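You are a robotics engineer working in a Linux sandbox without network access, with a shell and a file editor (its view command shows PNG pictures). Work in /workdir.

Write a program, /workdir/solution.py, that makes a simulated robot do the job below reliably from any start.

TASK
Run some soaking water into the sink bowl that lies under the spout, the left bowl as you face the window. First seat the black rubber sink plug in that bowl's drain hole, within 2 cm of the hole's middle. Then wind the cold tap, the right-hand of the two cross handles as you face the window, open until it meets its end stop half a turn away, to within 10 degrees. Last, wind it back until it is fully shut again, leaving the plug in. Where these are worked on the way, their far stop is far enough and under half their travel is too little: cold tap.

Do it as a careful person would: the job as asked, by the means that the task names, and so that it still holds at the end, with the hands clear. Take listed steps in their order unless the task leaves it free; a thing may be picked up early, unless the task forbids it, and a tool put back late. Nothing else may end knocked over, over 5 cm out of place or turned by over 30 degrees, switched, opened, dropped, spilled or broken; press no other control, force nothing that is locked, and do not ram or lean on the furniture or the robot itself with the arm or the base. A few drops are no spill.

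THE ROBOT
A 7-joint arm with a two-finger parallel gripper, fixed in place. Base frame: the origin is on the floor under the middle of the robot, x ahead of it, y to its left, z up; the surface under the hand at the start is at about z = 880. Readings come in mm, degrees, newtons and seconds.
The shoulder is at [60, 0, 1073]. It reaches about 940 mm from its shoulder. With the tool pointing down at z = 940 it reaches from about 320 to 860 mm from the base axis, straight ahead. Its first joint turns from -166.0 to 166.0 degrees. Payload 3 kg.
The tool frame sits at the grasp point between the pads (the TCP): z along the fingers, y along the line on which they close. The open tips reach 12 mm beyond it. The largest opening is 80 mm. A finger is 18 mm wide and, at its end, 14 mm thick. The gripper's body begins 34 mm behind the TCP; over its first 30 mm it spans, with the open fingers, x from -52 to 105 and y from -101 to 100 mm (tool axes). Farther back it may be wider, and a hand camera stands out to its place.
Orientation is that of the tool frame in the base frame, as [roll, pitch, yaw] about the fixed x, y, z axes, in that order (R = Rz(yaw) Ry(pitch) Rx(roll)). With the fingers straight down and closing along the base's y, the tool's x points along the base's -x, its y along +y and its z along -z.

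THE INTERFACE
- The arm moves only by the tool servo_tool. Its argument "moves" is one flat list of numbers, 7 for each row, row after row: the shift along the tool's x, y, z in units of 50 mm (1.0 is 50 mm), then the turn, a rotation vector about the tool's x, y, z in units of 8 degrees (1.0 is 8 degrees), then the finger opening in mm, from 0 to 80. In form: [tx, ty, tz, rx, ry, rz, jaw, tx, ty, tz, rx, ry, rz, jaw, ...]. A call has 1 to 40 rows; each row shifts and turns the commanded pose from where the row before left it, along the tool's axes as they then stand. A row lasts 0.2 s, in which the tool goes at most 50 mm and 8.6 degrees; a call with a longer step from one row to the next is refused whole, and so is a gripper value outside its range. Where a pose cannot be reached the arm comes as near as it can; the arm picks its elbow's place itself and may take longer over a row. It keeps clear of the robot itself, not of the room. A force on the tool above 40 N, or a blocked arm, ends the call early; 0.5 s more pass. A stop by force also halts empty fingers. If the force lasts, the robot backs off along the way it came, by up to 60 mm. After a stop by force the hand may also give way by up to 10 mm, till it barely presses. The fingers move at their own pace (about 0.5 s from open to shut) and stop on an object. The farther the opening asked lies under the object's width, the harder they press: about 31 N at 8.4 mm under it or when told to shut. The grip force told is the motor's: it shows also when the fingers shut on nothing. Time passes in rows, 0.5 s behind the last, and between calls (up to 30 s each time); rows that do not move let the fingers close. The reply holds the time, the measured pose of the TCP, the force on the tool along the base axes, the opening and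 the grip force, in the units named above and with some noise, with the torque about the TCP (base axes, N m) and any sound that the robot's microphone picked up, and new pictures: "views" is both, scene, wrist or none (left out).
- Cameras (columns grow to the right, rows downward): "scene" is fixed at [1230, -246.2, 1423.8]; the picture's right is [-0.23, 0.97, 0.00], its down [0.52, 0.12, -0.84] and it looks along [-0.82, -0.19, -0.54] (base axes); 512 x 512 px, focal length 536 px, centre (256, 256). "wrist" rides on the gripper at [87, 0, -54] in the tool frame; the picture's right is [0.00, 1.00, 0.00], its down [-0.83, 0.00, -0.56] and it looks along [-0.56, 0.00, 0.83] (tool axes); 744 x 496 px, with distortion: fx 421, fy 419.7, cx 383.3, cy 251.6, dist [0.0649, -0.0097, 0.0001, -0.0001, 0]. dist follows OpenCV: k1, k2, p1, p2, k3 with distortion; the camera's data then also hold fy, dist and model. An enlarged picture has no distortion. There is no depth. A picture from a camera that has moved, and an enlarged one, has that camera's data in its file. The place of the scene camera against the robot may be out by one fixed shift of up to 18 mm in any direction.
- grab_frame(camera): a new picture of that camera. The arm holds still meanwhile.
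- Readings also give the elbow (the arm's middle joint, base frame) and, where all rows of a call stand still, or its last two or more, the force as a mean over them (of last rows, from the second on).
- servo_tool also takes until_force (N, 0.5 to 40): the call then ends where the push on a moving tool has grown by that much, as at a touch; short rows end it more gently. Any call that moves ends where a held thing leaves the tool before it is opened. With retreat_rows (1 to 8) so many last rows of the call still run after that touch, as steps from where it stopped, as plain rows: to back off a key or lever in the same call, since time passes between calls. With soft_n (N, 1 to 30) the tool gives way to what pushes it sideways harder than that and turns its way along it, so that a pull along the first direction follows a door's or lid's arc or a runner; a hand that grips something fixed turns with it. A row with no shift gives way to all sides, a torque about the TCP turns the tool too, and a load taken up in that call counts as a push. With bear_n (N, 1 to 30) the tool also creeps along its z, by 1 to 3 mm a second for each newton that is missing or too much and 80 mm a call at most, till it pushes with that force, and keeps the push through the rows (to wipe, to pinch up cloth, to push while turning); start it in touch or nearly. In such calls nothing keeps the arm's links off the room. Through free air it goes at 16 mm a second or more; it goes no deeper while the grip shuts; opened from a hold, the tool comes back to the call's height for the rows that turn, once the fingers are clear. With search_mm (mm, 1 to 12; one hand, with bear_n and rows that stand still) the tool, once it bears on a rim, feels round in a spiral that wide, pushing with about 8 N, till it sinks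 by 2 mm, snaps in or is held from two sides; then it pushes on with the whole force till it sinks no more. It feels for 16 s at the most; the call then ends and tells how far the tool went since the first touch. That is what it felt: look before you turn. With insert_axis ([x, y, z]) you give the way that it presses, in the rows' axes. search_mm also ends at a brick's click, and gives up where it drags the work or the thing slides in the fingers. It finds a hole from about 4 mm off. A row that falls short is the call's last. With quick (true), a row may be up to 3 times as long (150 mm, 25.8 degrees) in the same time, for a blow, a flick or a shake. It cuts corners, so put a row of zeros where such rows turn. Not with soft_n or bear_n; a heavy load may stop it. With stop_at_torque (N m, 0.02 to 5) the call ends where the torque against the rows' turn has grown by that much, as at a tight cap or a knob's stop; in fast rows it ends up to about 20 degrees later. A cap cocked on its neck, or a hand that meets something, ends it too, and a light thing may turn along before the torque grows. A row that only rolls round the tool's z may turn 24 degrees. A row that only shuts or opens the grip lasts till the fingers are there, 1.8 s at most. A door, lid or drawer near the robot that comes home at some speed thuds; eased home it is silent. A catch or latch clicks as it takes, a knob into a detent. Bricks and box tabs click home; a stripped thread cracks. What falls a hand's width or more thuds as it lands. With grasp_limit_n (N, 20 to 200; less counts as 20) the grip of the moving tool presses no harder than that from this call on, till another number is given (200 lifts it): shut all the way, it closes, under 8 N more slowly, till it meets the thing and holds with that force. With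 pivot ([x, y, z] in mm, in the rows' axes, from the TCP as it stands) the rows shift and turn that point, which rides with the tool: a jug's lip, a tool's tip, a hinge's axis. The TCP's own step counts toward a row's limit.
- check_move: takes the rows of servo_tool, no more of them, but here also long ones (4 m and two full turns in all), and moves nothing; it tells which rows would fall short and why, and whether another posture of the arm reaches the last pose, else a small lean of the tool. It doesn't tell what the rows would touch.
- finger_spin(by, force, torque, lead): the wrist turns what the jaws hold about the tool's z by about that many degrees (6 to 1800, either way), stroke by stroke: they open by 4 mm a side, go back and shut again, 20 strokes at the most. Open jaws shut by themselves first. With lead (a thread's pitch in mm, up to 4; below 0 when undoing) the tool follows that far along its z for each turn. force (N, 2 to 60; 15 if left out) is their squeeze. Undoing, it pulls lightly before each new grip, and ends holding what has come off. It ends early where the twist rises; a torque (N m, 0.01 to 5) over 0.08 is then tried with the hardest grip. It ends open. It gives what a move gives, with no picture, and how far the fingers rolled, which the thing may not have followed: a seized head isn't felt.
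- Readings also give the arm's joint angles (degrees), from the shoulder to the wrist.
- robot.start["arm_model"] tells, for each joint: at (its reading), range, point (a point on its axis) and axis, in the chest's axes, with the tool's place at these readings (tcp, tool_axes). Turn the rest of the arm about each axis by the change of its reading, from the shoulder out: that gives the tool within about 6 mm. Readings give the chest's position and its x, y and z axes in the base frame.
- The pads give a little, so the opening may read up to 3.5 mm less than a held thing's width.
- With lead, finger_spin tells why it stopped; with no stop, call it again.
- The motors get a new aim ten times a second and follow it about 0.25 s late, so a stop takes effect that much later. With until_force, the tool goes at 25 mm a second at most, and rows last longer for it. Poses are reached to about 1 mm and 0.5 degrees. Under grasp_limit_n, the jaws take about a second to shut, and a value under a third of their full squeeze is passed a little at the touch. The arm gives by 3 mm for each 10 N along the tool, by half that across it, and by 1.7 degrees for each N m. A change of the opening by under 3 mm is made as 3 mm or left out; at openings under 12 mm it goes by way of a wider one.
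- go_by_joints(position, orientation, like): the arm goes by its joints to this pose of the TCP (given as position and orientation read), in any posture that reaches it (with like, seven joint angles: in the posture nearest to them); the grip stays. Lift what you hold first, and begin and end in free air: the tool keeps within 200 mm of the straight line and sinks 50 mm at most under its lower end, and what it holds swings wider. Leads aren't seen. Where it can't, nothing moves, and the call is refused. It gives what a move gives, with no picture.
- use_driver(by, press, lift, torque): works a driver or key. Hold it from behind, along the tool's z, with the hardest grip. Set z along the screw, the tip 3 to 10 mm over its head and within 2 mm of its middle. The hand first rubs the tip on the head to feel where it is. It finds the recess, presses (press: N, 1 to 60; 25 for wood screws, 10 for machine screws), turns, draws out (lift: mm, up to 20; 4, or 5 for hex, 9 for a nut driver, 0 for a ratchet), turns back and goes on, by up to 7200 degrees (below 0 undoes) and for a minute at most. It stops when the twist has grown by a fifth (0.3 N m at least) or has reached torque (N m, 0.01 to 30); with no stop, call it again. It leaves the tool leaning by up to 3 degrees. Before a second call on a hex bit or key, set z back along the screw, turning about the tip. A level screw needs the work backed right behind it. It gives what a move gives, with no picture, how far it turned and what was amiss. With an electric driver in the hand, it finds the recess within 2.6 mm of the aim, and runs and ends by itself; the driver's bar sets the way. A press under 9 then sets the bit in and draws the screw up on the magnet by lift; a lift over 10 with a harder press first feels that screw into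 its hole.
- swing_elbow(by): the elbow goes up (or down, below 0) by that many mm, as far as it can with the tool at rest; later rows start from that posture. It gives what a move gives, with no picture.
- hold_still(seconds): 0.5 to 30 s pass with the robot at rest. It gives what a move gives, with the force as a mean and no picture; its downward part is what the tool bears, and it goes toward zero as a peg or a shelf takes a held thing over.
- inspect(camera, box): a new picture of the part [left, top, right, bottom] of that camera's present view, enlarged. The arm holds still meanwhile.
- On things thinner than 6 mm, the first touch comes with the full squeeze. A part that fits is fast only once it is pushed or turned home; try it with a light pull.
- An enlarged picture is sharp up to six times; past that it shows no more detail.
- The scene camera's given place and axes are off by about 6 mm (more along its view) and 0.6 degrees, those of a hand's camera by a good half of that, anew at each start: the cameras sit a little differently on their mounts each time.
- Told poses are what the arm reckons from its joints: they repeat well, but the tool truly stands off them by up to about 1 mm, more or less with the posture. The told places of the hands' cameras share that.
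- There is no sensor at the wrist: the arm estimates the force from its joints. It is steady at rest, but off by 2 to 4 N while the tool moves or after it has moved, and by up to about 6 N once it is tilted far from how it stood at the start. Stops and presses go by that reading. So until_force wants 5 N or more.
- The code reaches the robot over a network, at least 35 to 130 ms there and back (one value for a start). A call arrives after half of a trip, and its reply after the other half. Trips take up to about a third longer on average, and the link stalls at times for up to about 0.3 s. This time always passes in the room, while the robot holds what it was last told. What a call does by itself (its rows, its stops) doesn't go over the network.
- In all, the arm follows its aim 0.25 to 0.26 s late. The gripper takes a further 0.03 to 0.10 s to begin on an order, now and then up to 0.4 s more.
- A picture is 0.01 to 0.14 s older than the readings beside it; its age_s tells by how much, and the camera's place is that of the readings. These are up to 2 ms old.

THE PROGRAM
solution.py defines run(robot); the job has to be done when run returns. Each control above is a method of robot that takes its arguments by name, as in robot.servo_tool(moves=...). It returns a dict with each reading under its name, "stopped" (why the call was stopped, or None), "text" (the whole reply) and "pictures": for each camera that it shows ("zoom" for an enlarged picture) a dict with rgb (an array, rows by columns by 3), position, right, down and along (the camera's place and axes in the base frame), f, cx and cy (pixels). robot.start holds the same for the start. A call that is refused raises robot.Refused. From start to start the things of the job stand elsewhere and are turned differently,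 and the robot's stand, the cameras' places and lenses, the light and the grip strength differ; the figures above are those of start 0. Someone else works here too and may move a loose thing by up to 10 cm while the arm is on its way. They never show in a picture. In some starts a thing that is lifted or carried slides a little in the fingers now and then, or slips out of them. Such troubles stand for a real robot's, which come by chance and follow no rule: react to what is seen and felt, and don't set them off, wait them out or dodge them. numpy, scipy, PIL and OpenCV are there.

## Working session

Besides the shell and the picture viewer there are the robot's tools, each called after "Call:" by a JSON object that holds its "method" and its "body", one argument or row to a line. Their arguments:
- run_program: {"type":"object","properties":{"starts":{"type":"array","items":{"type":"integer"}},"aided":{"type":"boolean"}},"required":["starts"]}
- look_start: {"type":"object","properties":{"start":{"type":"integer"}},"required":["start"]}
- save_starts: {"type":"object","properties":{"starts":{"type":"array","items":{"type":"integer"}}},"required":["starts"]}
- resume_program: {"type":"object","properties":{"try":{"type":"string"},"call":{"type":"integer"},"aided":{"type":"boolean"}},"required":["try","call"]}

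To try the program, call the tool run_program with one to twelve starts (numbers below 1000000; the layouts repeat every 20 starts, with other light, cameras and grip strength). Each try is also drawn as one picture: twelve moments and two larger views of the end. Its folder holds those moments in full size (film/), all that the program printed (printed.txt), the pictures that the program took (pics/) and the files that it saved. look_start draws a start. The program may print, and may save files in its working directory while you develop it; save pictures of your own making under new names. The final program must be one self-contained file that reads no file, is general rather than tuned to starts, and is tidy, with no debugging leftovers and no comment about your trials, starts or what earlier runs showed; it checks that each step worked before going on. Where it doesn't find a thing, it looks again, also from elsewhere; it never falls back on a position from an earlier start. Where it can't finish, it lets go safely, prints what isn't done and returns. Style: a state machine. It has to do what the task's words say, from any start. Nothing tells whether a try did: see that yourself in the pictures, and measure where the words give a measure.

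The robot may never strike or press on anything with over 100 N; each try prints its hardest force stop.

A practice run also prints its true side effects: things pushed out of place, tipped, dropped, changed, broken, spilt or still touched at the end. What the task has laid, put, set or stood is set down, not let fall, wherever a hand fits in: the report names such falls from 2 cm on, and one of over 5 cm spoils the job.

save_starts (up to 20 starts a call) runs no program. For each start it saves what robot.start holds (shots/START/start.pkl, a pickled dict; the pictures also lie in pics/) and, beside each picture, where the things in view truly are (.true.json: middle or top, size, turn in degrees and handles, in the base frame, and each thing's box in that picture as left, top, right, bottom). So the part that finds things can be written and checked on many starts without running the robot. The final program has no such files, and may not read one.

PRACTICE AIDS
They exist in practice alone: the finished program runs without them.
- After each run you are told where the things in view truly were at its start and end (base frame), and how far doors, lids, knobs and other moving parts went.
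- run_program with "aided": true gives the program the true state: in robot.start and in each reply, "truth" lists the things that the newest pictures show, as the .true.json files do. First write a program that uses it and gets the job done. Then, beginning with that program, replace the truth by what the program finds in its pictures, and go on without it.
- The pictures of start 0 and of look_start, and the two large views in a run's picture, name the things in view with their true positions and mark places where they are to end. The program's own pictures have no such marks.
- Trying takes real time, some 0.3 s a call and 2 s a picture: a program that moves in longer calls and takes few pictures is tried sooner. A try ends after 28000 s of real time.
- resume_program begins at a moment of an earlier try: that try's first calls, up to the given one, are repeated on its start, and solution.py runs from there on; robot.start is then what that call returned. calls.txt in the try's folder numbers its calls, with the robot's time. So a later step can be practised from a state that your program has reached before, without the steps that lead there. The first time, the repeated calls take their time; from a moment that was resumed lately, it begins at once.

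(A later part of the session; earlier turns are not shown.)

```bash
cd /workdir/dev/final; cat c_vision.py
```

```text
# ---------------------------------------------------------------- vision

GREY = np.array([1, 1, 1], np.float32) / 3
REDNESS = np.array([1, -1, 0], np.float32)


class View:
    """A picture and its camera, with the error of the camera's mount (mm and degrees, camera axes) taken out."""

    def __init__(self, picture, mount=np.zeros(6)):
        self.picture = picture
        self.told_position = np.array(picture["position"], float)
        self.told_axes = np.column_stack([picture["right"], picture["down"], picture["along"]])
        self.position, self.axes = self.mounted(mount)
        self.light = cv2.GaussianBlur(np.log(picture["rgb"].astype(np.float32) + 8), (0, 0), 0.6)

    def mounted(self, mount):
        return (self.told_position + self.told_axes @ mount[:3],
                self.told_axes @ Rot.from_rotvec(mount[3:], degrees=True).as_matrix())

    def sample(self, points, channel=GREY):
        """Log brightness at a 2-D array of points, and which of them the picture shows."""
        picture = self.picture
        local = (points - self.position) @ self.axes
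        depth = np.maximum(local[..., 2], 1e-3)
        x, y = np.clip(local[..., 0] / depth, -1.6, 1.6), np.clip(local[..., 1] / depth, -1.6, 1.6)
        k1, k2, p1, p2, k3 = picture.get("dist", np.zeros(5))
        r2 = x * x + y * y
        gain = 1 + r2 * (k1 + r2 * (k2 + r2 * k3))
        column = picture["f"] * (x * gain + 2 * p1 * x * y + p2 * (r2 + 2 * x * x)) + picture["cx"]
        row = picture.get("fy", picture["f"]) * (y * gain + p1 * (r2 + 2 * y * y) + 2 * p2 * x * y) + picture["cy"]
        height, width = self.light.shape[:2]
        shown = (local[..., 2] > 1) & (column > 1) & (column < width - 2) & (row > 1) & (row < height - 2)
        values = cv2.remap(self.light @ channel, np.float32(column), np.float32(row), cv2.INTER_LINEAR, borderMode=cv2.BORDER_REPLICATE)
        return values, shown

    def edges(self, grid, soft, channel=GREY, blur=1.0):
        """Gradients over a grid of points, as complex numbers whose length saturates at 1 beyond soft."""
        values, shown = self.sample(grid, channel)
        along_b, along_a = np.gradient(cv2.GaussianBlur(values, (0, 0), blur))
        slope = (along_a + 1j * along_b) * cv2.erode(np.uint8(shown), np.ones((5, 5), np.uint8))
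        return slope / np.sqrt(np.abs(slope) ** 2 + soft ** 2)

    def cell(self, point):
        """A grid spacing that suits the picture's detail at this point."""
        return max(0.8, np.linalg.norm(point - self.position) / self.picture["f"])


def plane_grid(centre, axes, half, cell):
    steps = np.arange(-round(half / cell), round(half / cell) + 1) * cell
    a, b = np.meshgrid(steps, steps)
    return centre + a[..., None] * axes[:, 0] + b[..., None] * axes[:, 1]


def match(field, points, wanted, cell):
    """For each cell of a field: its mean agreement with the wanted values at these offsets (all complex)."""
    reach = int(np.abs(points).max() / cell) + 2
    at = points / cell + reach * (1 + 1j)
    kernel = np.zeros((2 * reach + 1, 2 * reach + 1), complex)
    for row in (np.floor(at.imag), np.floor(at.imag) + 1):
        for column in (np.floor(at.real), np.floor(at.real) + 1):
            share = (1 - np.abs(at.imag - row)) * (1 - np.abs(at.real - column))
            np.add.at(kernel, (row.astype(int), column.astype(int)), wanted * share / len(points))
    return sum(cv2.filter2D(np.float32(part(field)), -1, np.float32(part(kernel)), borderType=cv2.BORDER_CONSTANT)
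               for part in (np.real, np.imag))


def peak(score, grid, allowed):
    at = np.unravel_index(np.where(allowed, score, -1).argmax(), score.shape)
    return (float(score[at]) if allowed[at] else -1.0), grid[at]


def rings(radii):
    """Points on circles, and their outward normals."""
    rays = np.exp(1j * np.linspace(0, 2 * np.pi, 180, endpoint=False))
    return np.outer(radii, rays).ravel(), np.tile(rays, len(radii))


def sink_outline():
    """Points on the rims of the bowls and on the sink's front edge, and their normals, as u + iv."""
    probes = 215 * np.exp(1j * np.linspace(0, 2 * np.pi, 480, endpoint=False))
    inner = BOWL_HALF - BOWL_CORNER
    core = np.clip(probes.real, -inner[0], inner[0]) + 1j * np.clip(probes.imag, -inner[1], inner[1])
    normals = (probes - core) / np.abs(probes - core)
    rims = [complex(*middle) + core + normals * BOWL_CORNER for middle in BOWL_MIDDLES]
    front = SINK_FRONT_U + 1j * np.linspace(-650, 400, 240)
    return np.concatenate([*rims, front]), np.concatenate([normals, normals, np.ones(len(front))])


def cross_outline():
    """Points on the outline of a cross handle's four arms, and their outward normals."""
    around = np.exp(1j * np.radians(np.arange(-130, 131, 5)))
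    along = np.arange(13, 23, 0.6)
    side = along + 1j * (4 + (22 - along) / 4)
    points = np.concatenate([30 + 7.6 * around, side, side.conj()])
    normals = np.concatenate([around, np.full(len(side), 1j), np.full(len(side), -1j)])
    quarters = 1j ** np.arange(4)
    return np.outer(quarters, points).ravel(), np.outer(quarters, normals).ravel()


def match_sink(view, centre, half, cell, yaws):
    grid = plane_grid(np.array([centre[0], centre[1], TOP_Z]), LEVEL, half + 750, cell)
    field = view.edges(grid, 0.015 * cell) ** 2
    points, normals = sink_outline()
    near = np.abs(grid[..., :2] - centre[:2]).max(axis=-1) <= half
    fits = []
    for yaw in yaws:
        spin = np.exp(1j * np.radians(yaw))
        in_front = grid[..., 0] * spin.real + grid[..., 1] * spin.imag > -COUNTER_U
        score, place = peak(match(field, points * spin, (normals * spin) ** 2, cell), grid, near & in_front)
        fits.append((score, Sink(*place[:2], yaw)))
    return max(fits, key=lambda fit: fit[0])


def spot_sink(view):
    """The best place of the sink's outline in a picture: (score up to 1, Sink)."""
    _, rough = match_sink(view, np.zeros(3), 1000, 10.0, np.arange(-180, 180, 2.0))
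    return match_sink(view, rough.origin, 24, 3.0, rough.yaw + np.arange(-2, 2.1, 0.4))


def spot_plug(view, centre, half, allowed=None):
    """The best upright plug near centre, a plain round flange under a round knob: (score up to 1, flange's middle)."""
    cell = view.cell(centre)
    grid = plane_grid(centre, LEVEL, half + FLANGE_RADIUS + 5, cell)

    def roundness(height, radii, soft):
        points, normals = rings(radii)
        return match(view.edges(grid + (height - FLANGE_HEIGHT) * UP, soft) ** 2, points, normals ** 2, cell)

    flange, knob = roundness(FLANGE_HEIGHT, [FLANGE_RADIUS], 0.04), roundness(KNOB_HEIGHT, [9.0, 10.5], 0.06)
    pattern = match(np.abs(view.edges(grid, 0.12)) ** 2, rings(np.arange(14, 24))[0], 1, cell)
    near = np.linalg.norm(grid - centre, axis=-1) <= half
    return peak(0.65 * flange + 0.35 * knob - 3 * pattern ** 2, grid, near & (allowed(grid) if allowed else True))


def match_tipped(view, centre, half, cell, headings, allowed):
    field = view.edges(plane_grid(centre, LEVEL, half + 70, cell), 0.03 * cell) ** 2
    places = plane_grid(centre, LEVEL, half, cell).reshape(-1, 3)
    places = places[(np.linalg.norm(places - centre, axis=1) <= half) & (allowed(places) if allowed else True)]
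    around = np.linspace(0, 2 * np.pi, 28, endpoint=False)
    circles = np.array([[[r * np.cos(a), r * np.sin(a), height] for a in around]
                        for r, height in ((FLANGE_RADIUS, -0.5), (FOOT_RADIUS, -FLANGE_HEIGHT), (10, -FLANGE_HEIGHT))])
    eye, fits = view.position - centre, []
    for heading in headings:
        axes = turn(UP, heading) @ turn(LEVEL[1], TIPPED_ANGLE)
        rays = np.float32(places - view.position)[:, None, None] + np.float32(circles @ axes.T)
        flat = (complex(*eye[:2]) - (rays[..., 0] + 1j * rays[..., 1]) * (float(eye[2]) / rays[..., 2])) / cell
        rows, columns = (np.clip(np.int32(part + len(field) / 2), 0, len(field) - 1) for part in (flat.imag, flat.real))
        tangents = np.roll(flat, 1, axis=-1) - np.roll(flat, -1, axis=-1)
        found = field[rows, columns]
        flange, foot, _ = -(found * tangents.conj() / tangents).real.mean(axis=-1).T
        facing = (places - view.position) @ axes[:, 2] > 0.35 * np.linalg.norm(places - view.position, axis=1)
        score = 0.65 * flange + 0.35 * foot - 0.5 * np.abs(found[:, 2]).mean(axis=-1)
        fits.append((*peak(score, places, facing), heading))
    return sorted(fits, key=lambda fit: -fit[0])


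def spot_tipped(view, centre, half, allowed=None):
    """The best tipped plug near centre, seen from under its foot: (score up to 1, flange's middle, knob's heading)."""
    rough = match_tipped(view, centre, half, max(3.0, view.cell(centre)), np.arange(0, 360, 15.0), allowed)
    fits = [match_tipped(view, place, 5, view.cell(place), heading + np.arange(-12, 13, 3.0), None)[0]
            for _, place, heading in rough[:6]]
    return max(fits, key=lambda fit: fit[0])


def spot_hole(view, centre, half):
    """The best drain near centre, a dark hole inside steel rings: (score up to 1, hole's middle)."""
    cell = view.cell(centre)
    grid = plane_grid(centre, LEVEL, half + 45, cell)
    collar, normals = rings(HOLE_RADIUS + np.array([4, 6, 8, 13, 16]))
    score = match(view.edges(grid + (FLOOR_Z - HOLE_Z) * UP, 0.04) ** 2, collar, normals ** 2, cell)
    score += match(view.edges(grid, 0.04), *rings(HOLE_RADIUS + np.array([-1.5, -0.5, 0.5])), cell)
    return peak(score / 2, grid, np.linalg.norm(grid - centre, axis=-1) <= half)


def spot_cross(view, centre, axes, half):
    """The best cross handle in the plane of axes near centre: (score up to 1, middle, angle of an arm)."""
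    points, normals = cross_outline()
    angles = np.arange(0, 90, 3.0)
    for cell, reach in ((1.0, half), (0.4, 3)):
        grid = plane_grid(centre, axes, reach + 42, cell)
        red, grey = view.edges(grid, 0.01 * cell, REDNESS, 1 / cell), view.edges(grid, 0.04 * cell, GREY, 0.6 / cell) ** 2
        near = np.linalg.norm(grid - centre, axis=-1) <= reach
        fits = []
        for angle in angles:
            spin = np.exp(1j * np.radians(angle))
            score = match(red, points * spin, -normals * spin, cell) + match(grey, points * spin, (normals * spin) ** 2, cell)
            fits.append((*peak(score / 2, grid, near), angle))
        score, centre, angle = max(fits, key=lambda fit: fit[0])
        angles = angle + np.arange(-3, 3.1, 0.5)
    return score, centre, angle


def floor_change(before, after, sink):
    """How much the left bowl's floor has changed in brightness between two pictures; the right one's gives the light."""
    grids = [plane_grid(sink.to_base([*middle, FLOOR_Z]), sink.axes, 90, 3.0) for middle in BOWL_MIDDLES]
    left, right = (after.sample(grid)[0] - before.sample(grid)[0] for grid in grids)
    return np.abs(left - np.median(right)).mean()


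def trace_disc(view, centre, axes, radius):
    """Fits a circle to the rim of a dark disc near centre: (middle, radius, share of the rim that fits)."""
    angles = np.linspace(0, 2 * np.pi, 120, endpoint=False)
    model = np.column_stack([np.cos(angles), np.sin(angles), np.ones(len(angles))])
    for band in (3.0, 1.8):
        radii = radius + np.arange(-band - 2, band + 2, 0.1)
        values, shown = view.sample(centre + radii[None, :, None] * (model[:, :2] @ axes[:, :2].T)[:, None, :])
        grey = cv2.GaussianBlur(np.exp(values), (0, 0), 3, sigmaY=0.6)
        rise = np.gradient(grey / grey.mean(axis=1, keepdims=True), 0.1, axis=1)[:, 20:-20]
        found, seen = radii[20:-20][rise.argmax(axis=1)], shown.all(axis=1) & (rise.max(axis=1) > 0.02)
        fit = np.array([0.0, 0.0, radius])
        for scale in (3, 2, 1, 1, 0.6, 0.6, 0.4, 0.4):
            weight = seen / (1 + ((found - model @ fit) / scale) ** 2)
            fit = fit + np.linalg.lstsq(model * weight[:, None], (found - model @ fit) * weight, rcond=None)[0]
        share = float(np.mean(seen & (np.abs(found - model @ fit) < 0.75 * view.cell(centre))))
        centre, radius = centre + axes[:, :2] @ fit[:2], fit[2]
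    return centre, radius, share


class Sighting:
    """Where the hand camera saw a landmark, in its own axes; scale is the true size over the apparent one."""

    def __init__(self, view, point, scale=1.0, range_error=0.01):
        self.view = view
        self.local = (point - view.position) @ view.axes * scale
        reach = np.linalg.norm(self.local)
        along = np.outer(self.local, self.local) / reach ** 2
        self.weight = (np.eye(3) - along) / (0.2 + 0.001 * reach) + along / (range_error * reach)

    def misfit(self, mount, place):
        position, axes = self.view.mounted(mount)
        return self.weight @ ((place - position) @ axes - self.local)


def adjust(landmarks):
    """Fits the camera's mount to landmarks, each (height, its spread, sightings).

    Gives the mount, the last landmark's place and its worst misfit in standard deviations.
    """
    def misfits(x):
        return [[sighting.misfit(x[:6], place) for sighting in sightings]
                for (_, _, sightings), place in zip(landmarks, x[6:].reshape(-1, 3))]

    def residuals(x):
        heights = [(z - height) / spread for (height, spread, _), z in zip(landmarks, x[8::3])]
        return np.concatenate([x[:6] / MOUNT_SPREAD, heights, *map(np.ravel, misfits(x))])

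    firsts = [sightings[0] for _, _, sightings in landmarks]
    x = least_squares(residuals, np.concatenate([np.zeros(6), *[s.view.position + s.view.axes @ s.local for s in firsts]])).x
    return x[:6], x[-3:], np.linalg.norm(misfits(x)[-1], axis=1).max()
```

```bash
cd /workdir/dev/final; cat d_motion.py e_plans.py
```

```text
# ---------------------------------------------------------------- motion

class Arm:
    """Moves the robot and keeps its latest readings."""

    def __init__(self, robot):
        self.robot = robot
        self.chain = Chain(robot.start)
        self.sink = None
        self.jaw = 80.0
        self.refused = []
        self.note(robot.start)

    def note(self, reply):
        self.position = np.array(reply["position"], float)
        self.rotation = Rot.from_euler("xyz", reply["orientation"], degrees=True).as_matrix()
        self.q = np.array(reply["joint angles"], float)
        self.width = reply["width"]
        self.stopped = reply.get("stopped")

    def servo(self, steps, **options):
        """Runs rows of six numbers at the present opening; tells whether they were stopped."""
        for i in range(0, len(steps), 40):
            moves = [float(x) for step in steps[i:i + 40] for x in (*step, self.jaw)]
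            self.note(self.robot.servo_tool(moves=moves, **options))
            if self.stopped:
                return True
        return False

    def steps_to(self, position, rotation, step):
        shift, spin = position - self.position, Rot.from_matrix(self.rotation.T @ rotation).as_rotvec(degrees=True)
        n = int(max(np.linalg.norm(shift) / step, np.linalg.norm(spin) / 6)) + 1
        turned = [self.rotation @ Rot.from_rotvec(spin * k / n, degrees=True).as_matrix() for k in range(n)]
        return [[*(now.T @ shift / n / 50), *(spin / n / 8)] for now in turned]

    def glide(self, position, rotation=None, step=30.0):
        """Goes straight through free air."""
        rotation = self.rotation if rotation is None else rotation
        for tolerance in (1.5, 6.0):
            if self.servo(self.steps_to(position, rotation, step)):
                raise Trouble(f"a move was stopped: {self.stopped}")
            if np.linalg.norm(position - self.position) < tolerance:
                return
        raise Trouble("the hand fell short of its aim")

    def feel(self, position, force, step):
        """Goes straight until it meets this force; tells whether it did."""
        return self.servo(self.steps_to(position, self.rotation, step), until_force=force)

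    def roll(self, degrees, step, **options):
        """Turns about the fingers' axis; tells whether it was stopped."""
        n = int(abs(degrees) / step) + 1
        return self.servo([[0, 0, 0, 0, 0, degrees / n / 8]] * n, **options)

    def grip(self, jaw):
        self.jaw = jaw
        self.servo([[0] * 6] * 3)

    def pinch(self, jaw):
        """Closes the fingers by small steps, so that they do not knock on a fixed thing."""
        openings = [*np.arange(self.jaw - 3, jaw, -3.0), jaw, jaw]
        self.jaw = jaw
        self.note(self.robot.servo_tool(moves=[float(x) for opening in openings for x in (0, 0, 0, 0, 0, 0, opening)]))

    def room(self, q, fingers=True, close=False):
        """The least gap of a posture to the kitchen, the robot's own column and its stand's post."""
        balls = self.chain.balls(q)
        hand, shoulder = balls[-len(HAND):], self.chain.shoulder
        column = segment_distance(hand[:, :3], shoulder - 333 * UP, shoulder) - hand[:, 3] - 85
        post = np.linalg.norm(balls[:, :2] - [-165, 165], axis=1) - balls[:, 3] - 50
        kitchen = self.sink.clearance(balls if fingers else balls[:-2], close)
        return min(kitchen, column.min(), post.min())

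    def postures(self, position, rotation, step=8.0):
        return [q for q in self.chain.postures(position, rotation, step)
                if all(np.abs(q - bad).max() > 15 for bad in self.refused)]

    def posture_like(self, like, position, rotation):
        """The posture for a pose that is nearest to another, clear of the joints' ends."""
        postures = self.postures(position, rotation, 2.0)
        if not postures:
            raise Trouble("a pose is out of reach")
        return min(postures, key=lambda q: np.abs(q - like).sum() - 15 * min(self.chain.margin(q), 6))

    def ease(self, q, **where):
        """How good a posture is in itself, and how near to the present one."""
        return 6 * min(self.chain.margin(q), 8) + min(self.room(q, **where), 30) - 0.05 * np.abs(q - self.q).sum()

    def route(self, goal, attempt):
        """Postures to pass so that the arm keeps off the kitchen; each attempt gives another route."""
        ends = min(self.room(self.q), self.room(goal)) - 3

        def free(a, b, gap):
            steps = np.linspace(0, 1, int(np.abs(b - a).max() / 4) + 2)
            return all(self.room(a + (b - a) * k) >= min(gap, ends) for k in steps)

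        if attempt == 0 and free(self.q, goal, 15):
            return [goal]
        random = np.random.default_rng(attempt)
        for spread in np.linspace(5 + 8 * attempt, 50, 600):
            via = self.q + (goal - self.q) * random.uniform(0.15, 0.85) + random.normal(0, spread, 7)
            via = np.clip(via, self.chain.low + 5, self.chain.high - 5)
            if free(via, via, 25) and free(self.q, via, 25) and free(via, goal, 25):
                return [via, goal]
        raise Trouble("the arm has no free way")

    def between(self, goal, step):
        """Postures on the straight line from the present joint angles to others."""
        return np.linspace(self.q, goal, int(np.abs(goal - self.q).max() / step) + 2)[1:]

    def take_posture(self, q):
        position, rotation = self.chain.forward(q)[:2]
        orientation = Rot.from_matrix(rotation).as_euler("xyz", degrees=True)
        self.note(self.robot.go_by_joints(position=position.tolist(), orientation=orientation.tolist(), like=q.tolist()))
        if self.stopped:
            raise Trouble(f"a move was stopped: {self.stopped}")

    def travel(self, goal):
        """Goes to a posture in free air."""
        self.leave_bowl()
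        for attempt in range(4):
            try:
                for corner in self.route(goal, attempt):
                    for q in self.between(corner, 60):
                        self.take_posture(q)
                return
            except self.robot.Refused:
                continue
        self.refused.append(goal)
        raise Trouble("the arm refuses a posture")

    def convey(self, goal):
        """Like travel, but as far as the arm can it keeps its load upright and low over the counter."""
        self.leave_bowl()
        load_up = self.rotation.T @ UP
        for like in self.between(goal, 35)[:-1]:
            position, rotation = self.chain.forward(like)[:2]
            righting = Rot.align_vectors([UP], [rotation @ load_up])[0].as_matrix()
            try:
                q = self.posture_like(like, np.append(position[:2], CARRY_Z), righting @ rotation)
            except Trouble:
                continue
            if np.abs(q - like).max() < 30 and self.room(q) > 10:
                self.travel(q)
        self.travel(goal)

    def leave_bowl(self):
        for position in reversed(self.sink.way_down(self.position)):
            self.glide(position)

    def go(self, position, rotation, like):
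        """Goes to a pose in free air or in a bowl, in a posture near the given one."""
        first, *rest = self.sink.way_down(position) + [position]
        self.travel(self.posture_like(like, first, rotation))
        for waypoint in rest:
            self.glide(waypoint, rotation)


# ---------------------------------------------------------------- choosing poses

def best_plan(plans, what):
    """Of (merit, rotation, posture) triples, the best rotation and posture."""
    if not plans:
        raise Trouble(f"the arm cannot reach {what}")
    return max(plans, key=lambda plan: plan[0])[1:]


def outward(arm, position):
    return unit((position - arm.chain.shoulder) * [1, 1, 0])


def plan_pose(arm, position, rotations, what):
    plans = [(arm.ease(q), rotation, q) for rotation in rotations for q in arm.postures(position, rotation)]
    return best_plan(plans, what)


def plan_grasp(arm, position, front, price, failed):
    """The hand for a grasp: cheap by the price of its rotation and lean, clear of the sink, and not as failed before."""
    sink, at_drain = arm.sink, plan_seat(arm)[1]
    way = sink.way_down(position)
    choices, plans = [], []
    for yaw in range(0, 360, 15):
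        for lean in range(-30, 35, 5):
            rotation = hand_down(turn(UP, yaw) @ front, lean)
            gap = min(sink.clearance(hand_balls(at, rotation)[:-2], close=True) for at in way + [position])
            alike = sum(rotation[:, 0] @ other[:, 0] > 0.8 for other in failed)
            if gap > -10:
                choices.append((price(rotation, lean) + 4 * max(15 - gap, 0) + 12 * alike, rotation))
    for cost, rotation in sorted(choices, key=lambda choice: choice[0]):
        if any(merit + cost > 60 for merit, _, _ in plans):
            break   # no dearer choice is likely to do better
        entries = arm.postures(way[0], rotation) if way else []
        plans += [(arm.ease(q, fingers=False, close=True) - 0.06 * np.abs(q - at_drain).sum() - cost, rotation, q)
                  for q in arm.postures(position, rotation) if not way or any(np.abs(q - p).max() < 45 for p in entries)]
    return best_plan(plans, "the plug")


def plan_knob_grasp(arm, knob, failed):
    """Upright, unless the arm's own column or a bowl's wall is in the way."""
    return plan_grasp(arm, knob, outward(arm, knob), lambda rotation, lean: 15 * (lean != 0) + 2 * abs(lean), failed)


def plan_rim_grasp(arm, flange, heading, failed):
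    """Across the flange of a tipped plug, leaning over its knob, so that the hand can then turn it far the other way."""
    def price(rotation, lean):
        return 60 * abs(rotation[:, 1] @ heading) - 20 * rotation[:, 0] @ heading + 0.7 * abs(lean - 20)

    return plan_grasp(arm, flange, heading, price, failed)


def plan_righting(arm, position, heading):
    """The hand's rotation that raises a tipped plug's knob as far as the counter leaves room for."""
    rotations = [turn(cross(heading, UP), angle) @ arm.rotation for angle in range(70, 0, -5)]
    return next((rotation for rotation in rotations if arm.sink.clearance(hand_balls(position, rotation), close=True) > 5
                 and rotation[2, 2] < -0.63), arm.rotation)


def plan_seat(arm):
    """The camera to the left, where the bowl has room; at the end of the arm's reach the hand leans a little."""
    position = arm.sink.to_base([0, 0, SEAT_Z + GRASP_HEIGHT])
    upright = turn(UP, 8) @ tool_axes(-UP, arm.sink.v)
    plans = []
    for lean in range(7):
        rotation = turn(cross(outward(arm, position), UP), lean) @ upright
        plans += [(min(arm.chain.margin(q), 8) + 0.5 * min(q[3] - 25, 15) - 0.8 * lean - 0.05 * abs(q[4]), rotation, q)
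                  for q in arm.postures(position, rotation, 4.0) if q[1] > 0]
    return best_plan(plans, "the drain")


def plan_wind(arm, middle, angle, opening):
    """Fingers between the cross's arms and nearly along its spindle, with the wrist free to turn to both stops."""
    sink, chain = arm.sink, arm.chain
    plans = []
    for tilt in (0, 3, 6, 9, 12):
        for side in range(0, 360, 30) if tilt else [0]:
            z = turn(turn(sink.u, side) @ UP, tilt) @ sink.u
            for quarter in range(4):
                rotation = tool_axes(z, turn(sink.u, angle + 45 + 90 * quarter) @ sink.wall_axes[:, 0])
                plans += [(3 * min(chain.margin(q), 5) - tilt - 0.01 * np.abs(q - arm.q).sum(), rotation, q)
                          for q in arm.postures(middle, rotation, 4.0)
                          if chain.low[6] + TAP_TRAVEL + 25 < q[6] + opening < chain.high[6] - 15 and arm.room(q) > -60]
    return best_plan(plans, "the cold tap")
```

```bash
cd /workdir/dev/final; cat f_job.py
```

```text
# ---------------------------------------------------------------- the job

class State(Enum):
    LOCATE_SINK = auto()
    SURVEY = auto()
    FIND_PLUG = auto()
    HOVER = auto()
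    CALIBRATE = auto()
    GRASP = auto()
    TAKE_TIPPED = auto()
    RIGHT_PLUG = auto()
    SHIFT_PLUG = auto()
    CARRY = auto()
    SEAT = auto()
    CHECK_PLUG = auto()
    FIND_TAP = auto()
    GRIP_TAP = auto()
    OPEN_TAP = auto()
    SHUT_TAP = auto()
    CHECK_TAP = auto()
    WITHDRAW = auto()
    RECOVER = auto()
    END = auto()


class Job:
    """Each state is a method of its name that returns the next state; Trouble leads to RECOVER."""

    MAX_VISITS = 16
    MAX_TROUBLES = 8

    def __init__(self, robot):
        self.robot = robot
        self.arm = Arm(robot)
        self.mount = np.zeros(6)
        self.landmarks = []
        self.surveyed = False
        self.plug = None            # the foot of the plug, where it was last seen
        self.heading = None         # the level direction of its knob, while it lies tipped over
        self.handled = False
        self.grasp_rotation = None
        self.failed_rotations = []
        self.holding = None         # None, "plug" or "tap"
        self.pressed_home = False
        self.seated = False
        self.tap = None             # the middle of the cold tap's cross
        self.wind_plan = None
        self.shut_angle = None      # of an arm of the cross, clockwise from the right
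        self.opening = 0.0
        self.opened = False
        self.shut = True
        self.dry_view = None
        self.troubles = 0

    @property
    def sink(self):
        return self.arm.sink

    def run(self):
        state, visits = State.LOCATE_SINK, Counter()
        while state is not State.END:
            visits[state] += 1
            try:
                if visits[state] > self.MAX_VISITS:
                    raise Trouble("too many attempts")
                state = getattr(self, state.name.lower())()
            except (Trouble, self.robot.Refused) as trouble:
                print(f"{state.name}: {trouble}")
                self.troubles += 1
                state = State.END if self.troubles > self.MAX_TROUBLES + 1 else State.RECOVER
        self.report()

    def report(self):
        steps = {"the plug is not seated": self.seated, "the cold tap was not wound open to its stop": self.opened,
                 "the cold tap is not shut": self.shut}
        undone = [text for text, done in steps.items() if not done]
        print("Not done: " + "; ".join(undone) + "." if undone else
              "Done: the plug is seated, and the cold tap was opened to its stop and shut again.")

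    def look(self):
        return View(self.robot.grab_frame(camera="wrist")["pictures"]["wrist"], self.mount)

    def look_over(self, v):
        """Looks down on the counter and the bowls from high up."""
        sink = self.sink
        rotation = tool_axes(-UP - 0.12 * sink.u, -sink.u)
        self.arm.travel(plan_pose(self.arm, sink.to_base([-420, v, 1340]), [rotation], "a place to look from")[1])
        return self.look()

    # The sink

    def locate_sink(self):
        """A first fix from the start pictures; failing that, from the camera turned to other sides."""
        fits = [spot_sink(View(picture)) for picture in self.robot.start["pictures"].values()]
        way = 1 if self.arm.q[6] < 0 else -1
        for angle in (75, 75, -225):
            if max(score for score, _ in fits) > 0.45:
                break
            self.arm.roll(way * angle, 15)
            fits.append(spot_sink(self.look()))
        score, sink = max(fits, key=lambda fit: fit[0])
        if score < 0.3:
            raise Trouble("the sink is not in sight")
        self.arm.sink = sink
        return State.SURVEY

    def survey(self):
        """A close fix from over the counter, with both bowls in the picture."""
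        ahead = self.sink.from_base(np.zeros(3))[1]
        for aside in (0, -150, 150):
            score, sink = spot_sink(self.look_over(np.clip(-125, ahead - 200, ahead + 200) + aside))
            if score > 0.5:
                self.surveyed = apart(sink.origin, self.sink.origin) < 100 and abs(wrap(sink.yaw - self.sink.yaw)) < 5
                self.arm.sink = sink
                return State.FIND_PLUG if self.surveyed else State.SURVEY
        raise Trouble("the bowls are not in sight")

    # The plug

    def see_plug(self, view, foot, half, allowed=None):
        """Looks for the upright plug near a foot point and notes where it is."""
        score, flange = spot_plug(view, foot + FLANGE_HEIGHT * UP, half, allowed)
        seen = score > 0.37
        if seen:
            self.plug, self.heading = flange - FLANGE_HEIGHT * UP, None
        return seen

    def see_tipped(self, view, ground, half, allowed):
        """Looks for the plug tipped over, and notes how it lies unless an upright one fits better."""
        score, flange, heading = spot_tipped(view, ground + TIPPED_FLANGE_HEIGHT * UP, half, allowed)
        seen = score > max(0.45, spot_plug(view, ground + FLANGE_HEIGHT * UP, half, allowed)[0])
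        if seen:
            self.plug, self.heading = flange - TIPPED_FLANGE_HEIGHT * UP, turn(UP, heading)[:, 0]
        return seen

    def searches(self):
        """Pictures of the counter and then of the bowls, each from three places, with the area to search."""
        arm, sink = self.arm, self.sink
        for v in (-125, 100, -350):
            yield self.look_over(v), sink.to_base([-370, -125, TOP_Z]), 700, sink.on_counter
        for middle in BOWL_MIDDLES:
            for aside in (0, -100, 100):
                position = sink.to_base([BOWL_MOUTH_U, middle[1] + aside, CARRY_Z + 50])
                rotations = [hand_down(turn(UP, yaw) @ sink.u, -25) for yaw in (-15, 0, 15)]
                arm.travel(plan_pose(arm, position, rotations, "a place over the bowl")[1])
                yield self.look(), sink.to_base([*middle, FLOOR_Z]), 260, sink.in_bowl

    def find_plug(self):
        """A plug that has been in the fingers before may have tipped over."""
        self.arm.grip(80)
        for view, *area in self.searches():
            self.dry_view = self.dry_view or view
            if self.handled and self.see_tipped(view, *area):
                return State.TAKE_TIPPED
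            if self.see_plug(view, *area):
                return State.HOVER
        raise Trouble("the plug is not in sight")

    def hover(self):
        """Brings the hand over the plug and looks whether it is still there."""
        aim = self.plug
        rotation, posture = plan_knob_grasp(self.arm, aim + GRASP_HEIGHT * UP, self.failed_rotations)
        self.grasp_rotation = rotation
        self.arm.go(aim + GRASP_HEIGHT * UP - PLUG_STAND_OFF * rotation[:, 2], rotation, posture)
        if not self.see_plug(self.look(), aim, 130):
            return self.try_again(State.FIND_PLUG)
        if apart(self.plug, aim) > 20:
            return State.HOVER
        return State.GRASP if self.landmarks or aim[2] < TOP_Z else State.CALIBRATE

    def try_again(self, state):
        """The next attempt at the plug comes from another side."""
        self.failed_rotations.append(self.grasp_rotation)
        return state

    def calibrate(self):
        """Sees the plug from three sides, which tells both its place and the error of the camera's mount."""
        arm, sightings = self.arm, []
        fans = [[arm.q + angle * np.eye(7)[6] for angle in angles] for angles in ((-70, 70, 0), (140, 70, 0), (-140, -70, 0))]
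        for q in max(fans, key=lambda fan: min(min(arm.room(q), 5 * arm.chain.margin(q), 25) for q in fan)):
            arm.travel(q)
            view = self.look()
            if not self.see_plug(view, self.plug, 130):
                return self.try_again(State.HOVER)
            flange, radius, share = trace_disc(view, self.plug + FLANGE_HEIGHT * UP, LEVEL, FLANGE_RADIUS)
            if share < 0.4:
                return self.try_again(State.HOVER)
            sightings.append(Sighting(view, flange, FLANGE_RADIUS / radius))
        landmarks = [(TOP_Z + FLANGE_HEIGHT, 0.7, sightings)]
        mount, flange, misfit = adjust(landmarks)
        if misfit > 4:
            return self.try_again(State.HOVER)
        self.mount, self.landmarks, self.plug = mount, landmarks, np.append(flange[:2], TOP_Z)
        return State.HOVER

    def grasp(self):
        """Lowers the fingers round the knob, watching that the plug stays put, and lifts it."""
        arm, aim, rotation = self.arm, self.plug, self.grasp_rotation
        knob = aim + GRASP_HEIGHT * UP
        arm.grip(45)
        arm.glide(knob - 25 * rotation[:, 2], rotation, step=15)
        if self.see_plug(self.look(), aim, 40) and apart(self.plug, aim) < 4 and self.pick_up(knob):
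            return State.CARRY if rotation[2, 2] < -0.999 else State.SHIFT_PLUG
        arm.glide(knob - PLUG_STAND_OFF * rotation[:, 2], step=15)
        return self.try_again(State.HOVER)

    def take_tipped(self):
        """Takes a tipped plug by its flange."""
        arm, flange = self.arm, self.plug + TIPPED_FLANGE_HEIGHT * UP
        rotation, posture = plan_rim_grasp(arm, flange, self.heading, self.failed_rotations)
        self.grasp_rotation = rotation
        over = flange - PLUG_STAND_OFF * rotation[:, 2]
        arm.go(over, rotation, posture)
        if self.pick_up(flange):
            return State.RIGHT_PLUG
        arm.glide(over, step=15)
        return self.try_again(State.FIND_PLUG)

    def pick_up(self, aim):
        """Feels its way to a grasp point, shuts the fingers and lifts; tells whether they hold the plug."""
        arm, jaw = self.arm, self.arm.jaw
        if arm.feel(aim, 10, step=5):
            arm.glide(arm.position - 2 * arm.rotation[:, 2])
        if arm.position[2] > aim[2] + 8:
            return False
        arm.grip(0)
        self.holding, self.handled = "plug", True
        arm.glide(arm.position + (CARRY_Z - TOP_Z - GRASP_HEIGHT) * UP, step=10)
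        if not self.has_plug():
            self.let_go(jaw)
        return self.holding is not None

    def has_plug(self):
        return 7 < self.arm.width < (22 if self.heading is None else 60)

    def keep_plug(self):
        if not self.has_plug():
            self.holding = None
            raise Trouble("the plug has left the fingers")

    def let_go(self, jaw=45):
        self.arm.grip(jaw)
        self.holding = None

    def put_down(self):
        """Lowers the plug until it stands, and lets it go there."""
        arm = self.arm
        ground = FLOOR_Z if self.sink.inside_rim(arm.position) > 0 else TOP_Z
        arm.feel(np.append(arm.position[:2], ground + GRASP_HEIGHT - 12 * (self.heading is None)), 7, step=5)
        self.let_go(45 if arm.width < RIM_GRIP_WIDTH else 70)
        self.plug = np.append(arm.position[:2], ground)
        arm.glide(arm.position + 45 * UP, step=15)

    def put_on_counter(self, rotation):
        """Sets the plug down in front of the bowls, with the hand leaning as in this rotation."""
        arm, position = self.arm, self.sink.to_base([*FREE_SPOT, CARRY_Z])
        arm.convey(plan_pose(arm, position, [turn(UP, yaw) @ rotation for yaw in range(0, 360, 20)], "the counter")[1])
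        self.keep_plug()
        self.put_down()

    def shift_plug(self):
        """Sets a plug taken with a leaning hand down where the hand can take it upright."""
        self.put_on_counter(self.grasp_rotation)
        return State.HOVER

    def right_plug(self):
        """Sets a tipped plug down with its knob raised, so that it settles on its foot.

        The grip has squared it up: the fingers lie on its rim, or, if they are nearer together, on its faces.
        """
        arm = self.arm
        square = arm.rotation[:, 1] if arm.width < RIM_GRIP_WIDTH else cross(arm.rotation[:, 1], UP)
        heading = square * np.sign(square @ self.heading)
        self.put_on_counter(plan_righting(arm, self.sink.to_base([*FREE_SPOT, TOP_Z + GRASP_HEIGHT]), heading))
        return State.FIND_PLUG

    def carry(self):
        """Takes the plug low over the counter to the left bowl, and finds the drain hole."""
        arm, sink = self.arm, self.sink
        rotation, posture = plan_seat(arm)
        if sink.inside_rim(arm.position) < 0:
            arm.convey(arm.posture_like(posture, sink.to_base([-320, 50, CARRY_Z]), rotation))
            self.keep_plug()
        for aside in (0, 40, 80):
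            arm.convey(arm.posture_like(posture, sink.mouth(sink.origin) + aside * sink.v, rotation))
            self.keep_plug()
            if self.see_hole(60):
                return State.SEAT
        raise Trouble("the drain hole is not in sight")

    def see_hole(self, half):
        """Looks for the drain hole and pins the sink's frame to it."""
        view = self.look()
        score, hole = spot_hole(view, self.sink.to_base([0, 0, HOLE_Z]), half)
        hole, radius, share = trace_disc(view, hole, LEVEL, HOLE_RADIUS)
        seen = score > 0.45 and share > 0.45 and abs(radius - HOLE_RADIUS) < 1
        if seen:
            self.arm.sink = Sink(*hole[:2], self.sink.yaw)
        return seen

    def seat(self):
        """Lowers the plug into the hole, feeling round if it lands on the collar, and presses it home."""
        arm, home = self.arm, SEAT_Z + GRASP_HEIGHT
        rotation, over = arm.rotation, self.sink.to_base([0, 0, home + 85])
        for position in self.sink.way_down(over)[1:] + [over]:
            arm.glide(position, rotation)
        self.keep_plug()
        self.see_hole(8)
        for offset in (0, 5, -5, 0):
            aim = self.sink.to_base([0, 0, home]) + offset * rotation[:, 0]
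            arm.glide(aim + 16 * UP, rotation, step=20)
            self.keep_plug()
            if arm.feel(aim - 10 * UP, 7, step=2) and arm.position[2] < home + 4.5:
                break
        arm.feel(arm.position - 12 * UP, 22, step=1)
        self.pressed_home = abs(arm.position[2] - home) < 4.5
        self.let_go()
        arm.glide(self.sink.to_base([0, 0, home + 55]), rotation, step=15)
        return State.CHECK_PLUG

    def check_plug(self):
        seat = self.sink.to_base([0, 0, SEAT_Z])
        if not self.see_plug(self.look(), seat, 100):
            raise Trouble("the plug is not in sight at the drain")
        off = apart(self.plug, seat)
        if off < (8 if self.pressed_home else 3):
            self.seated = True
            return State.FIND_TAP
        self.plug[2] = SEAT_Z if off < 6 else FLOOR_Z
        return State.HOVER

    # The tap

    def see_cross(self, near, half):
        """The sighting of the cross and the angle of one of its arms, or None."""
        view = self.look()
        score, middle, angle = spot_cross(view, near, self.sink.wall_axes, half)
        return (Sighting(view, middle, range_error=0.05), angle) if score > 0.45 else None

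    def find_tap(self):
        """Sees the cross from three sides, further back if need be."""
        arm, near = self.arm, self.sink.to_base(COLD_TAP)
        for position in self.sink.way_down(arm.position)[:1]:
            arm.leave_bowl()
            arm.glide(position - 95 * self.sink.u + 105 * UP)
        rotation, posture = plan_wind(arm, near, 0, 0)
        for stand_off, half in ((TAP_STAND_OFF, 30), (TAP_STAND_OFF + 50, 60)):
            begin, seen = arm.posture_like(posture, near - stand_off * rotation[:, 2], rotation), []
            for angle in (-180, -90, 0):
                q = begin.copy()
                q[6] = max(q[6] + angle, arm.chain.low[6] + 5)
                arm.travel(q)
                seen.append(self.see_cross(near, half))
            seen = [sight for sight in seen if sight]
            if len(seen) < 2:
                continue
            mount, middle, misfit = adjust(self.landmarks + [(COLD_TAP[2], 10, [sighting for sighting, _ in seen])])
            angles = seen[0][1] + wrap(np.array([angle for _, angle in seen]) - seen[0][1], 90)
            if misfit < 5 and np.ptp(angles) < 5:
                self.mount, self.tap = mount, middle
                if self.shut_angle is None:
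                    self.shut_angle = angles.mean()
                self.note_opening(angles.mean())
                return State.GRIP_TAP
        raise Trouble("the cold tap is not in sight")

    def note_opening(self, angle):
        """The cross looks alike each quarter turn; the wrist's count tells which quarter it is in."""
        self.opening += wrap(self.shut_angle - angle - self.opening, 90)
        self.opening += 90 * (self.opening < -10)

    def grip_tap(self):
        arm = self.arm
        rotation, posture = plan_wind(arm, self.tap, self.shut_angle - self.opening, self.opening)
        arm.go(self.tap - TAP_STAND_OFF * rotation[:, 2], rotation, posture)
        arm.grip(62)
        arm.glide(self.tap - 30 * rotation[:, 2], rotation, step=15)
        self.holding = "tap"
        arm.feel(self.tap, 10, step=5)
        if np.linalg.norm(arm.position - self.tap) > 6:
            raise Trouble("the fingers do not get round the cross")
        arm.pinch(26)
        if not self.has_cross():
            raise Trouble("the fingers do not sit between the cross's arms")
        return State.SHUT_TAP if self.opened else State.OPEN_TAP

    def has_cross(self):
        return 30 < self.arm.width < 42

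    def wind(self, goal):
        """Winds to the stop at this opening, harder if the tap is stiff before it; tells whether it got there."""
        arm, way = self.arm, 1 if goal > 0 else -1
        for torque in (0.8, 1.3, 1.8):
            stopped = False
            while not stopped and way * (goal - self.opening) > -12 and self.has_cross():
                before = arm.rotation
                stopped = arm.roll(-way * min(55, way * (goal - self.opening) + 15), 5, stop_at_torque=torque)
                turned = angle_about(before[:, 2], arm.rotation[:, 0], before[:, 0])
                self.opening += turned
                stopped = stopped or abs(turned) < 1
            if way * (goal - self.opening) < 3:
                return stopped and self.has_cross()
        return False

    def open_tap(self):
        self.shut = False
        self.opened = self.wind(TAP_TRAVEL)
        if not self.opened:
            raise Trouble(f"the cold tap did not meet its stop, and is {self.opening:.0f} degrees open")
        return State.SHUT_TAP

    def shut_tap(self):
        if not self.wind(0.0):
            raise Trouble(f"the cold tap did not meet its seat, and is {self.opening:.0f} degrees open")
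        self.leave_tap()
        return State.CHECK_TAP

    def leave_tap(self):
        self.arm.grip(62)
        self.holding = None
        self.arm.glide(self.arm.position - TAP_STAND_OFF * self.arm.rotation[:, 2], step=15)

    def check_tap(self):
        """The cross has to stand as it did before it was opened."""
        seen = self.see_cross(self.tap, 10)
        if not seen:
            raise Trouble("the cold tap is not in sight")
        self.note_opening(seen[1])
        self.shut = self.opening < 4
        return State.WITHDRAW if self.shut else State.GRIP_TAP

    # The end, and troubles

    def withdraw(self):
        """Clears the sink, and sees from above whether water stands in the bowl."""
        if floor_change(self.dry_view, self.look_over(-125), self.sink) < 0.2:
            print("No water can be seen standing in the left bowl.")
        return State.END

    def recover(self):
        """Lets go safely, then takes up the first step that is not done, while attempts are left."""
        arm = self.arm
        if self.holding == "tap":
            self.shut = self.wind(0.0) if self.has_cross() else self.shut
            self.leave_tap()
        elif self.holding == "plug" and self.has_plug():
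            self.put_down()
        elif self.holding:
            self.let_go()
        if self.sink:
            arm.leave_bowl()
        if self.troubles >= self.MAX_TROUBLES or (self.opened and self.shut):
            return State.END
        if not self.surveyed:
            return State.SURVEY if self.sink else State.LOCATE_SINK
        return State.FIND_TAP if self.seated else State.FIND_PLUG


def run(robot):
    Job(robot).run()
```

```bash
cd /workdir; ls runs | tail -30; cat dev/dbg.py; cat dev/inj_seat.py; cat dev/build.sh; cat dev/p20.py
```

```text
014_start133
014_start137
014_start139
015_start130
015_start133
015_start137
015_start139
016_start42
016_start46
016_start47
016_start49
017_start42
017_start46
017_start47
018_start45
018_start47
019_start60
019_start62
019_start66
019_start67
019_start69
019_start72
020_start61
020_start63
020_start64
020_start65
020_start68
020_start70
020_start71
020_start73


import builtins as _b
np.set_printoptions(precision=1, suppress=True, linewidth=200)
_LOG = open('log.txt', 'w')
def _log(*x): _b.print(*x, file=_LOG, flush=True)
def _wrap(owner, name, show):
    f = getattr(owner, name) if isinstance(owner, type) else owner[name]
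    def g(*a, **k):
        r = f(*a, **k); show(name, a, k, r); return r
    if isinstance(owner, type): setattr(owner, name, g)
    else: owner[name] = g
def _pos(a): return (a.sink.from_base(a.position) if a.sink else a.position)
_note = Arm.note
def _n(self, r):
    self.last = r; _note(self, r)
    if r.get('stopped') and 'as was asked' not in r['stopped'] and 'amount asked' not in r['stopped']: _log('!!! STOP', r['clock'], _pos(self), r['width'], r['stopped'])
    if 'sound' in r.get('text', ''): _log('!!! SOUND', r['clock'], [l for l in r['text'].split('\n') if 'sound' in l])
    return r
Arm.note = _n
for _s in State:
    if _s is not State.END:
        _wrap(Job, _s.name.lower(), lambda n, a, k, r: _log(n.upper(), '->', r.name, 't', a[0].arm.last['clock'], _pos(a[0].arm), 'w', a[0].arm.width, 'q', a[0].arm.q.round()))
for _f in ('feel', 'roll', 'grip', 'pinch'):
    _wrap(Arm, _f, lambda n, a, k, r: _log('   ', n, a[1] if n != 'feel' else '', r, _pos(a[0]), 'F', a[0].last['wrist_force'], 'T', a[0].last['wrist_torque'], 'w', a[0].width, a[0].last['grip_force']))
_wrap(globals(), 'spot_sink', lambda n, a, k, r: _log('   ', n, round(r[0], 2), r[1].origin, round(r[1].yaw, 1)))
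for _f in ('spot_plug', 'spot_hole', 'spot_cross', 'spot_tipped'):
    _wrap(globals(), _f, lambda n, a, k, r: _log('   ', n, round(r[0], 2), *r[1:]))
_wrap(globals(), 'trace_disc', lambda n, a, k, r: _log('   ', n, r[0], round(r[1], 1), round(r[2], 2)))
_wrap(globals(), 'adjust', lambda n, a, k, r: _log('   ', n, r[0], r[1], round(r[2], 1)))
for _f in ('plan_grasp', 'plan_wind'):
    _wrap(globals(), _f, lambda n, a, k, r: _log('   ', n, r[0][:, 2] @ a[0].sink.axes * 57.3, r[1].round()))
_wrap(Arm, 'route', lambda n, a, k, r: len(r) > 1 and _log('    via', r[0].round(), a[2]))
_wrap(Job, 'wind', lambda n, a, k, r: _log('   ', n, r, round(a[0].opening, 1)))
_look = Job.look
def _l(self, camera='wrist'):
    r = self.robot.grab_frame(camera=camera)
    for t in r.get('truth', []):
        if t['name'] == 'cold tap' and self.seated: _log('    TRUE tap', t['now'], 'counted', round(self.opening, 1))
        if t['name'] == 'sink plug' and self.sink and not self.seated: _log('    TRUE plug', np.array(t['centre']), self.sink.from_base(t['centre']), t['tilt'], (np.array(t['handles'][0]) - t['centre']))
    return View(r['pictures'][camera], self.mount if camera == 'wrist' else np.zeros(6))
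Job.look = _l
_wrap(globals(), 'plan_righting', lambda n, a, k, r: _log('   ', n, Rot.from_matrix(r @ a[0].rotation.T).magnitude() * 57.3, a[0].width))
_wrap(globals(), 'floor_change', lambda n, a, k, r: _log('   ', n, r))

_seat, _hole = Job.seat, Job.see_hole
def _inj(self):
    if getattr(self, 'injected', False): return _seat(self)
    self.injected = True
    rng = np.random.default_rng(int(self.robot.start['pictures']['wrist']['rgb'].sum()) % 1000)
    a, r = rng.uniform(0, 6.28), rng.choice([4, 7, 11, 16])
    true = self.sink
    self.arm.sink = Sink(*(true.origin[:2] + r * np.array([np.cos(a), np.sin(a)])), true.yaw)
    Job.see_hole = lambda s, h: True
    _log('INJECT seat off', true.from_base(self.sink.origin))
    try: return _seat(self)
    finally: self.arm.sink = true; Job.see_hole = _hole
Job.seat = _inj
Job.find_tap = lambda self: State.END
_loc = Job.locate_sink
def _blind(self):
    if not getattr(self, 'blinded', False):
        self.blinded = True
        keep = self.robot.start['pictures']['wrist']['rgb'].sum()
        start = self.robot.start
        class P:
            def __init__(s, r): s.r = r; s.start = dict(start, pictures={k: dict(p, rgb=p['rgb'] * 0 + 100) for k, p in start['pictures'].items()})
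            def __getattr__(s, n): return getattr(s.r, n)
        real, self.robot = self.robot, P(self.robot)
        try: return _loc(self)
        finally: self.robot = real
    return _loc(self)
Job.locate_sink = _blind
#!/bin/sh
cd /workdir/dev; cat final/[a-f]_*.py > ../solution.py
[ "$1" = dbg ] && cat dbg.py >> ../solution.py
python -m py_compile ../solution.py; wc ../solution.py; rm -rf ../__pycache__
import sys,time; sys.path.insert(0,'/workdir')
from lib import *
import solution as S, cProfile, pstats
class R: pass
s,t=load(6); r=R(); r.start=s; arm=S.Arm(r); o,Rm=frame(t); arm.sink=S.Sink(o[0],o[1],np.degrees(np.arctan2(Rm[1,0],Rm[0,0])))
k=np.array(t['sink plug']['centre'],float); k[2]=908
cProfile.run('S.plan_knob_grasp(arm,k,[])','/tmp/p'); pstats.Stats('/tmp/p').sort_stats('cumtime').print_stats(12)
```

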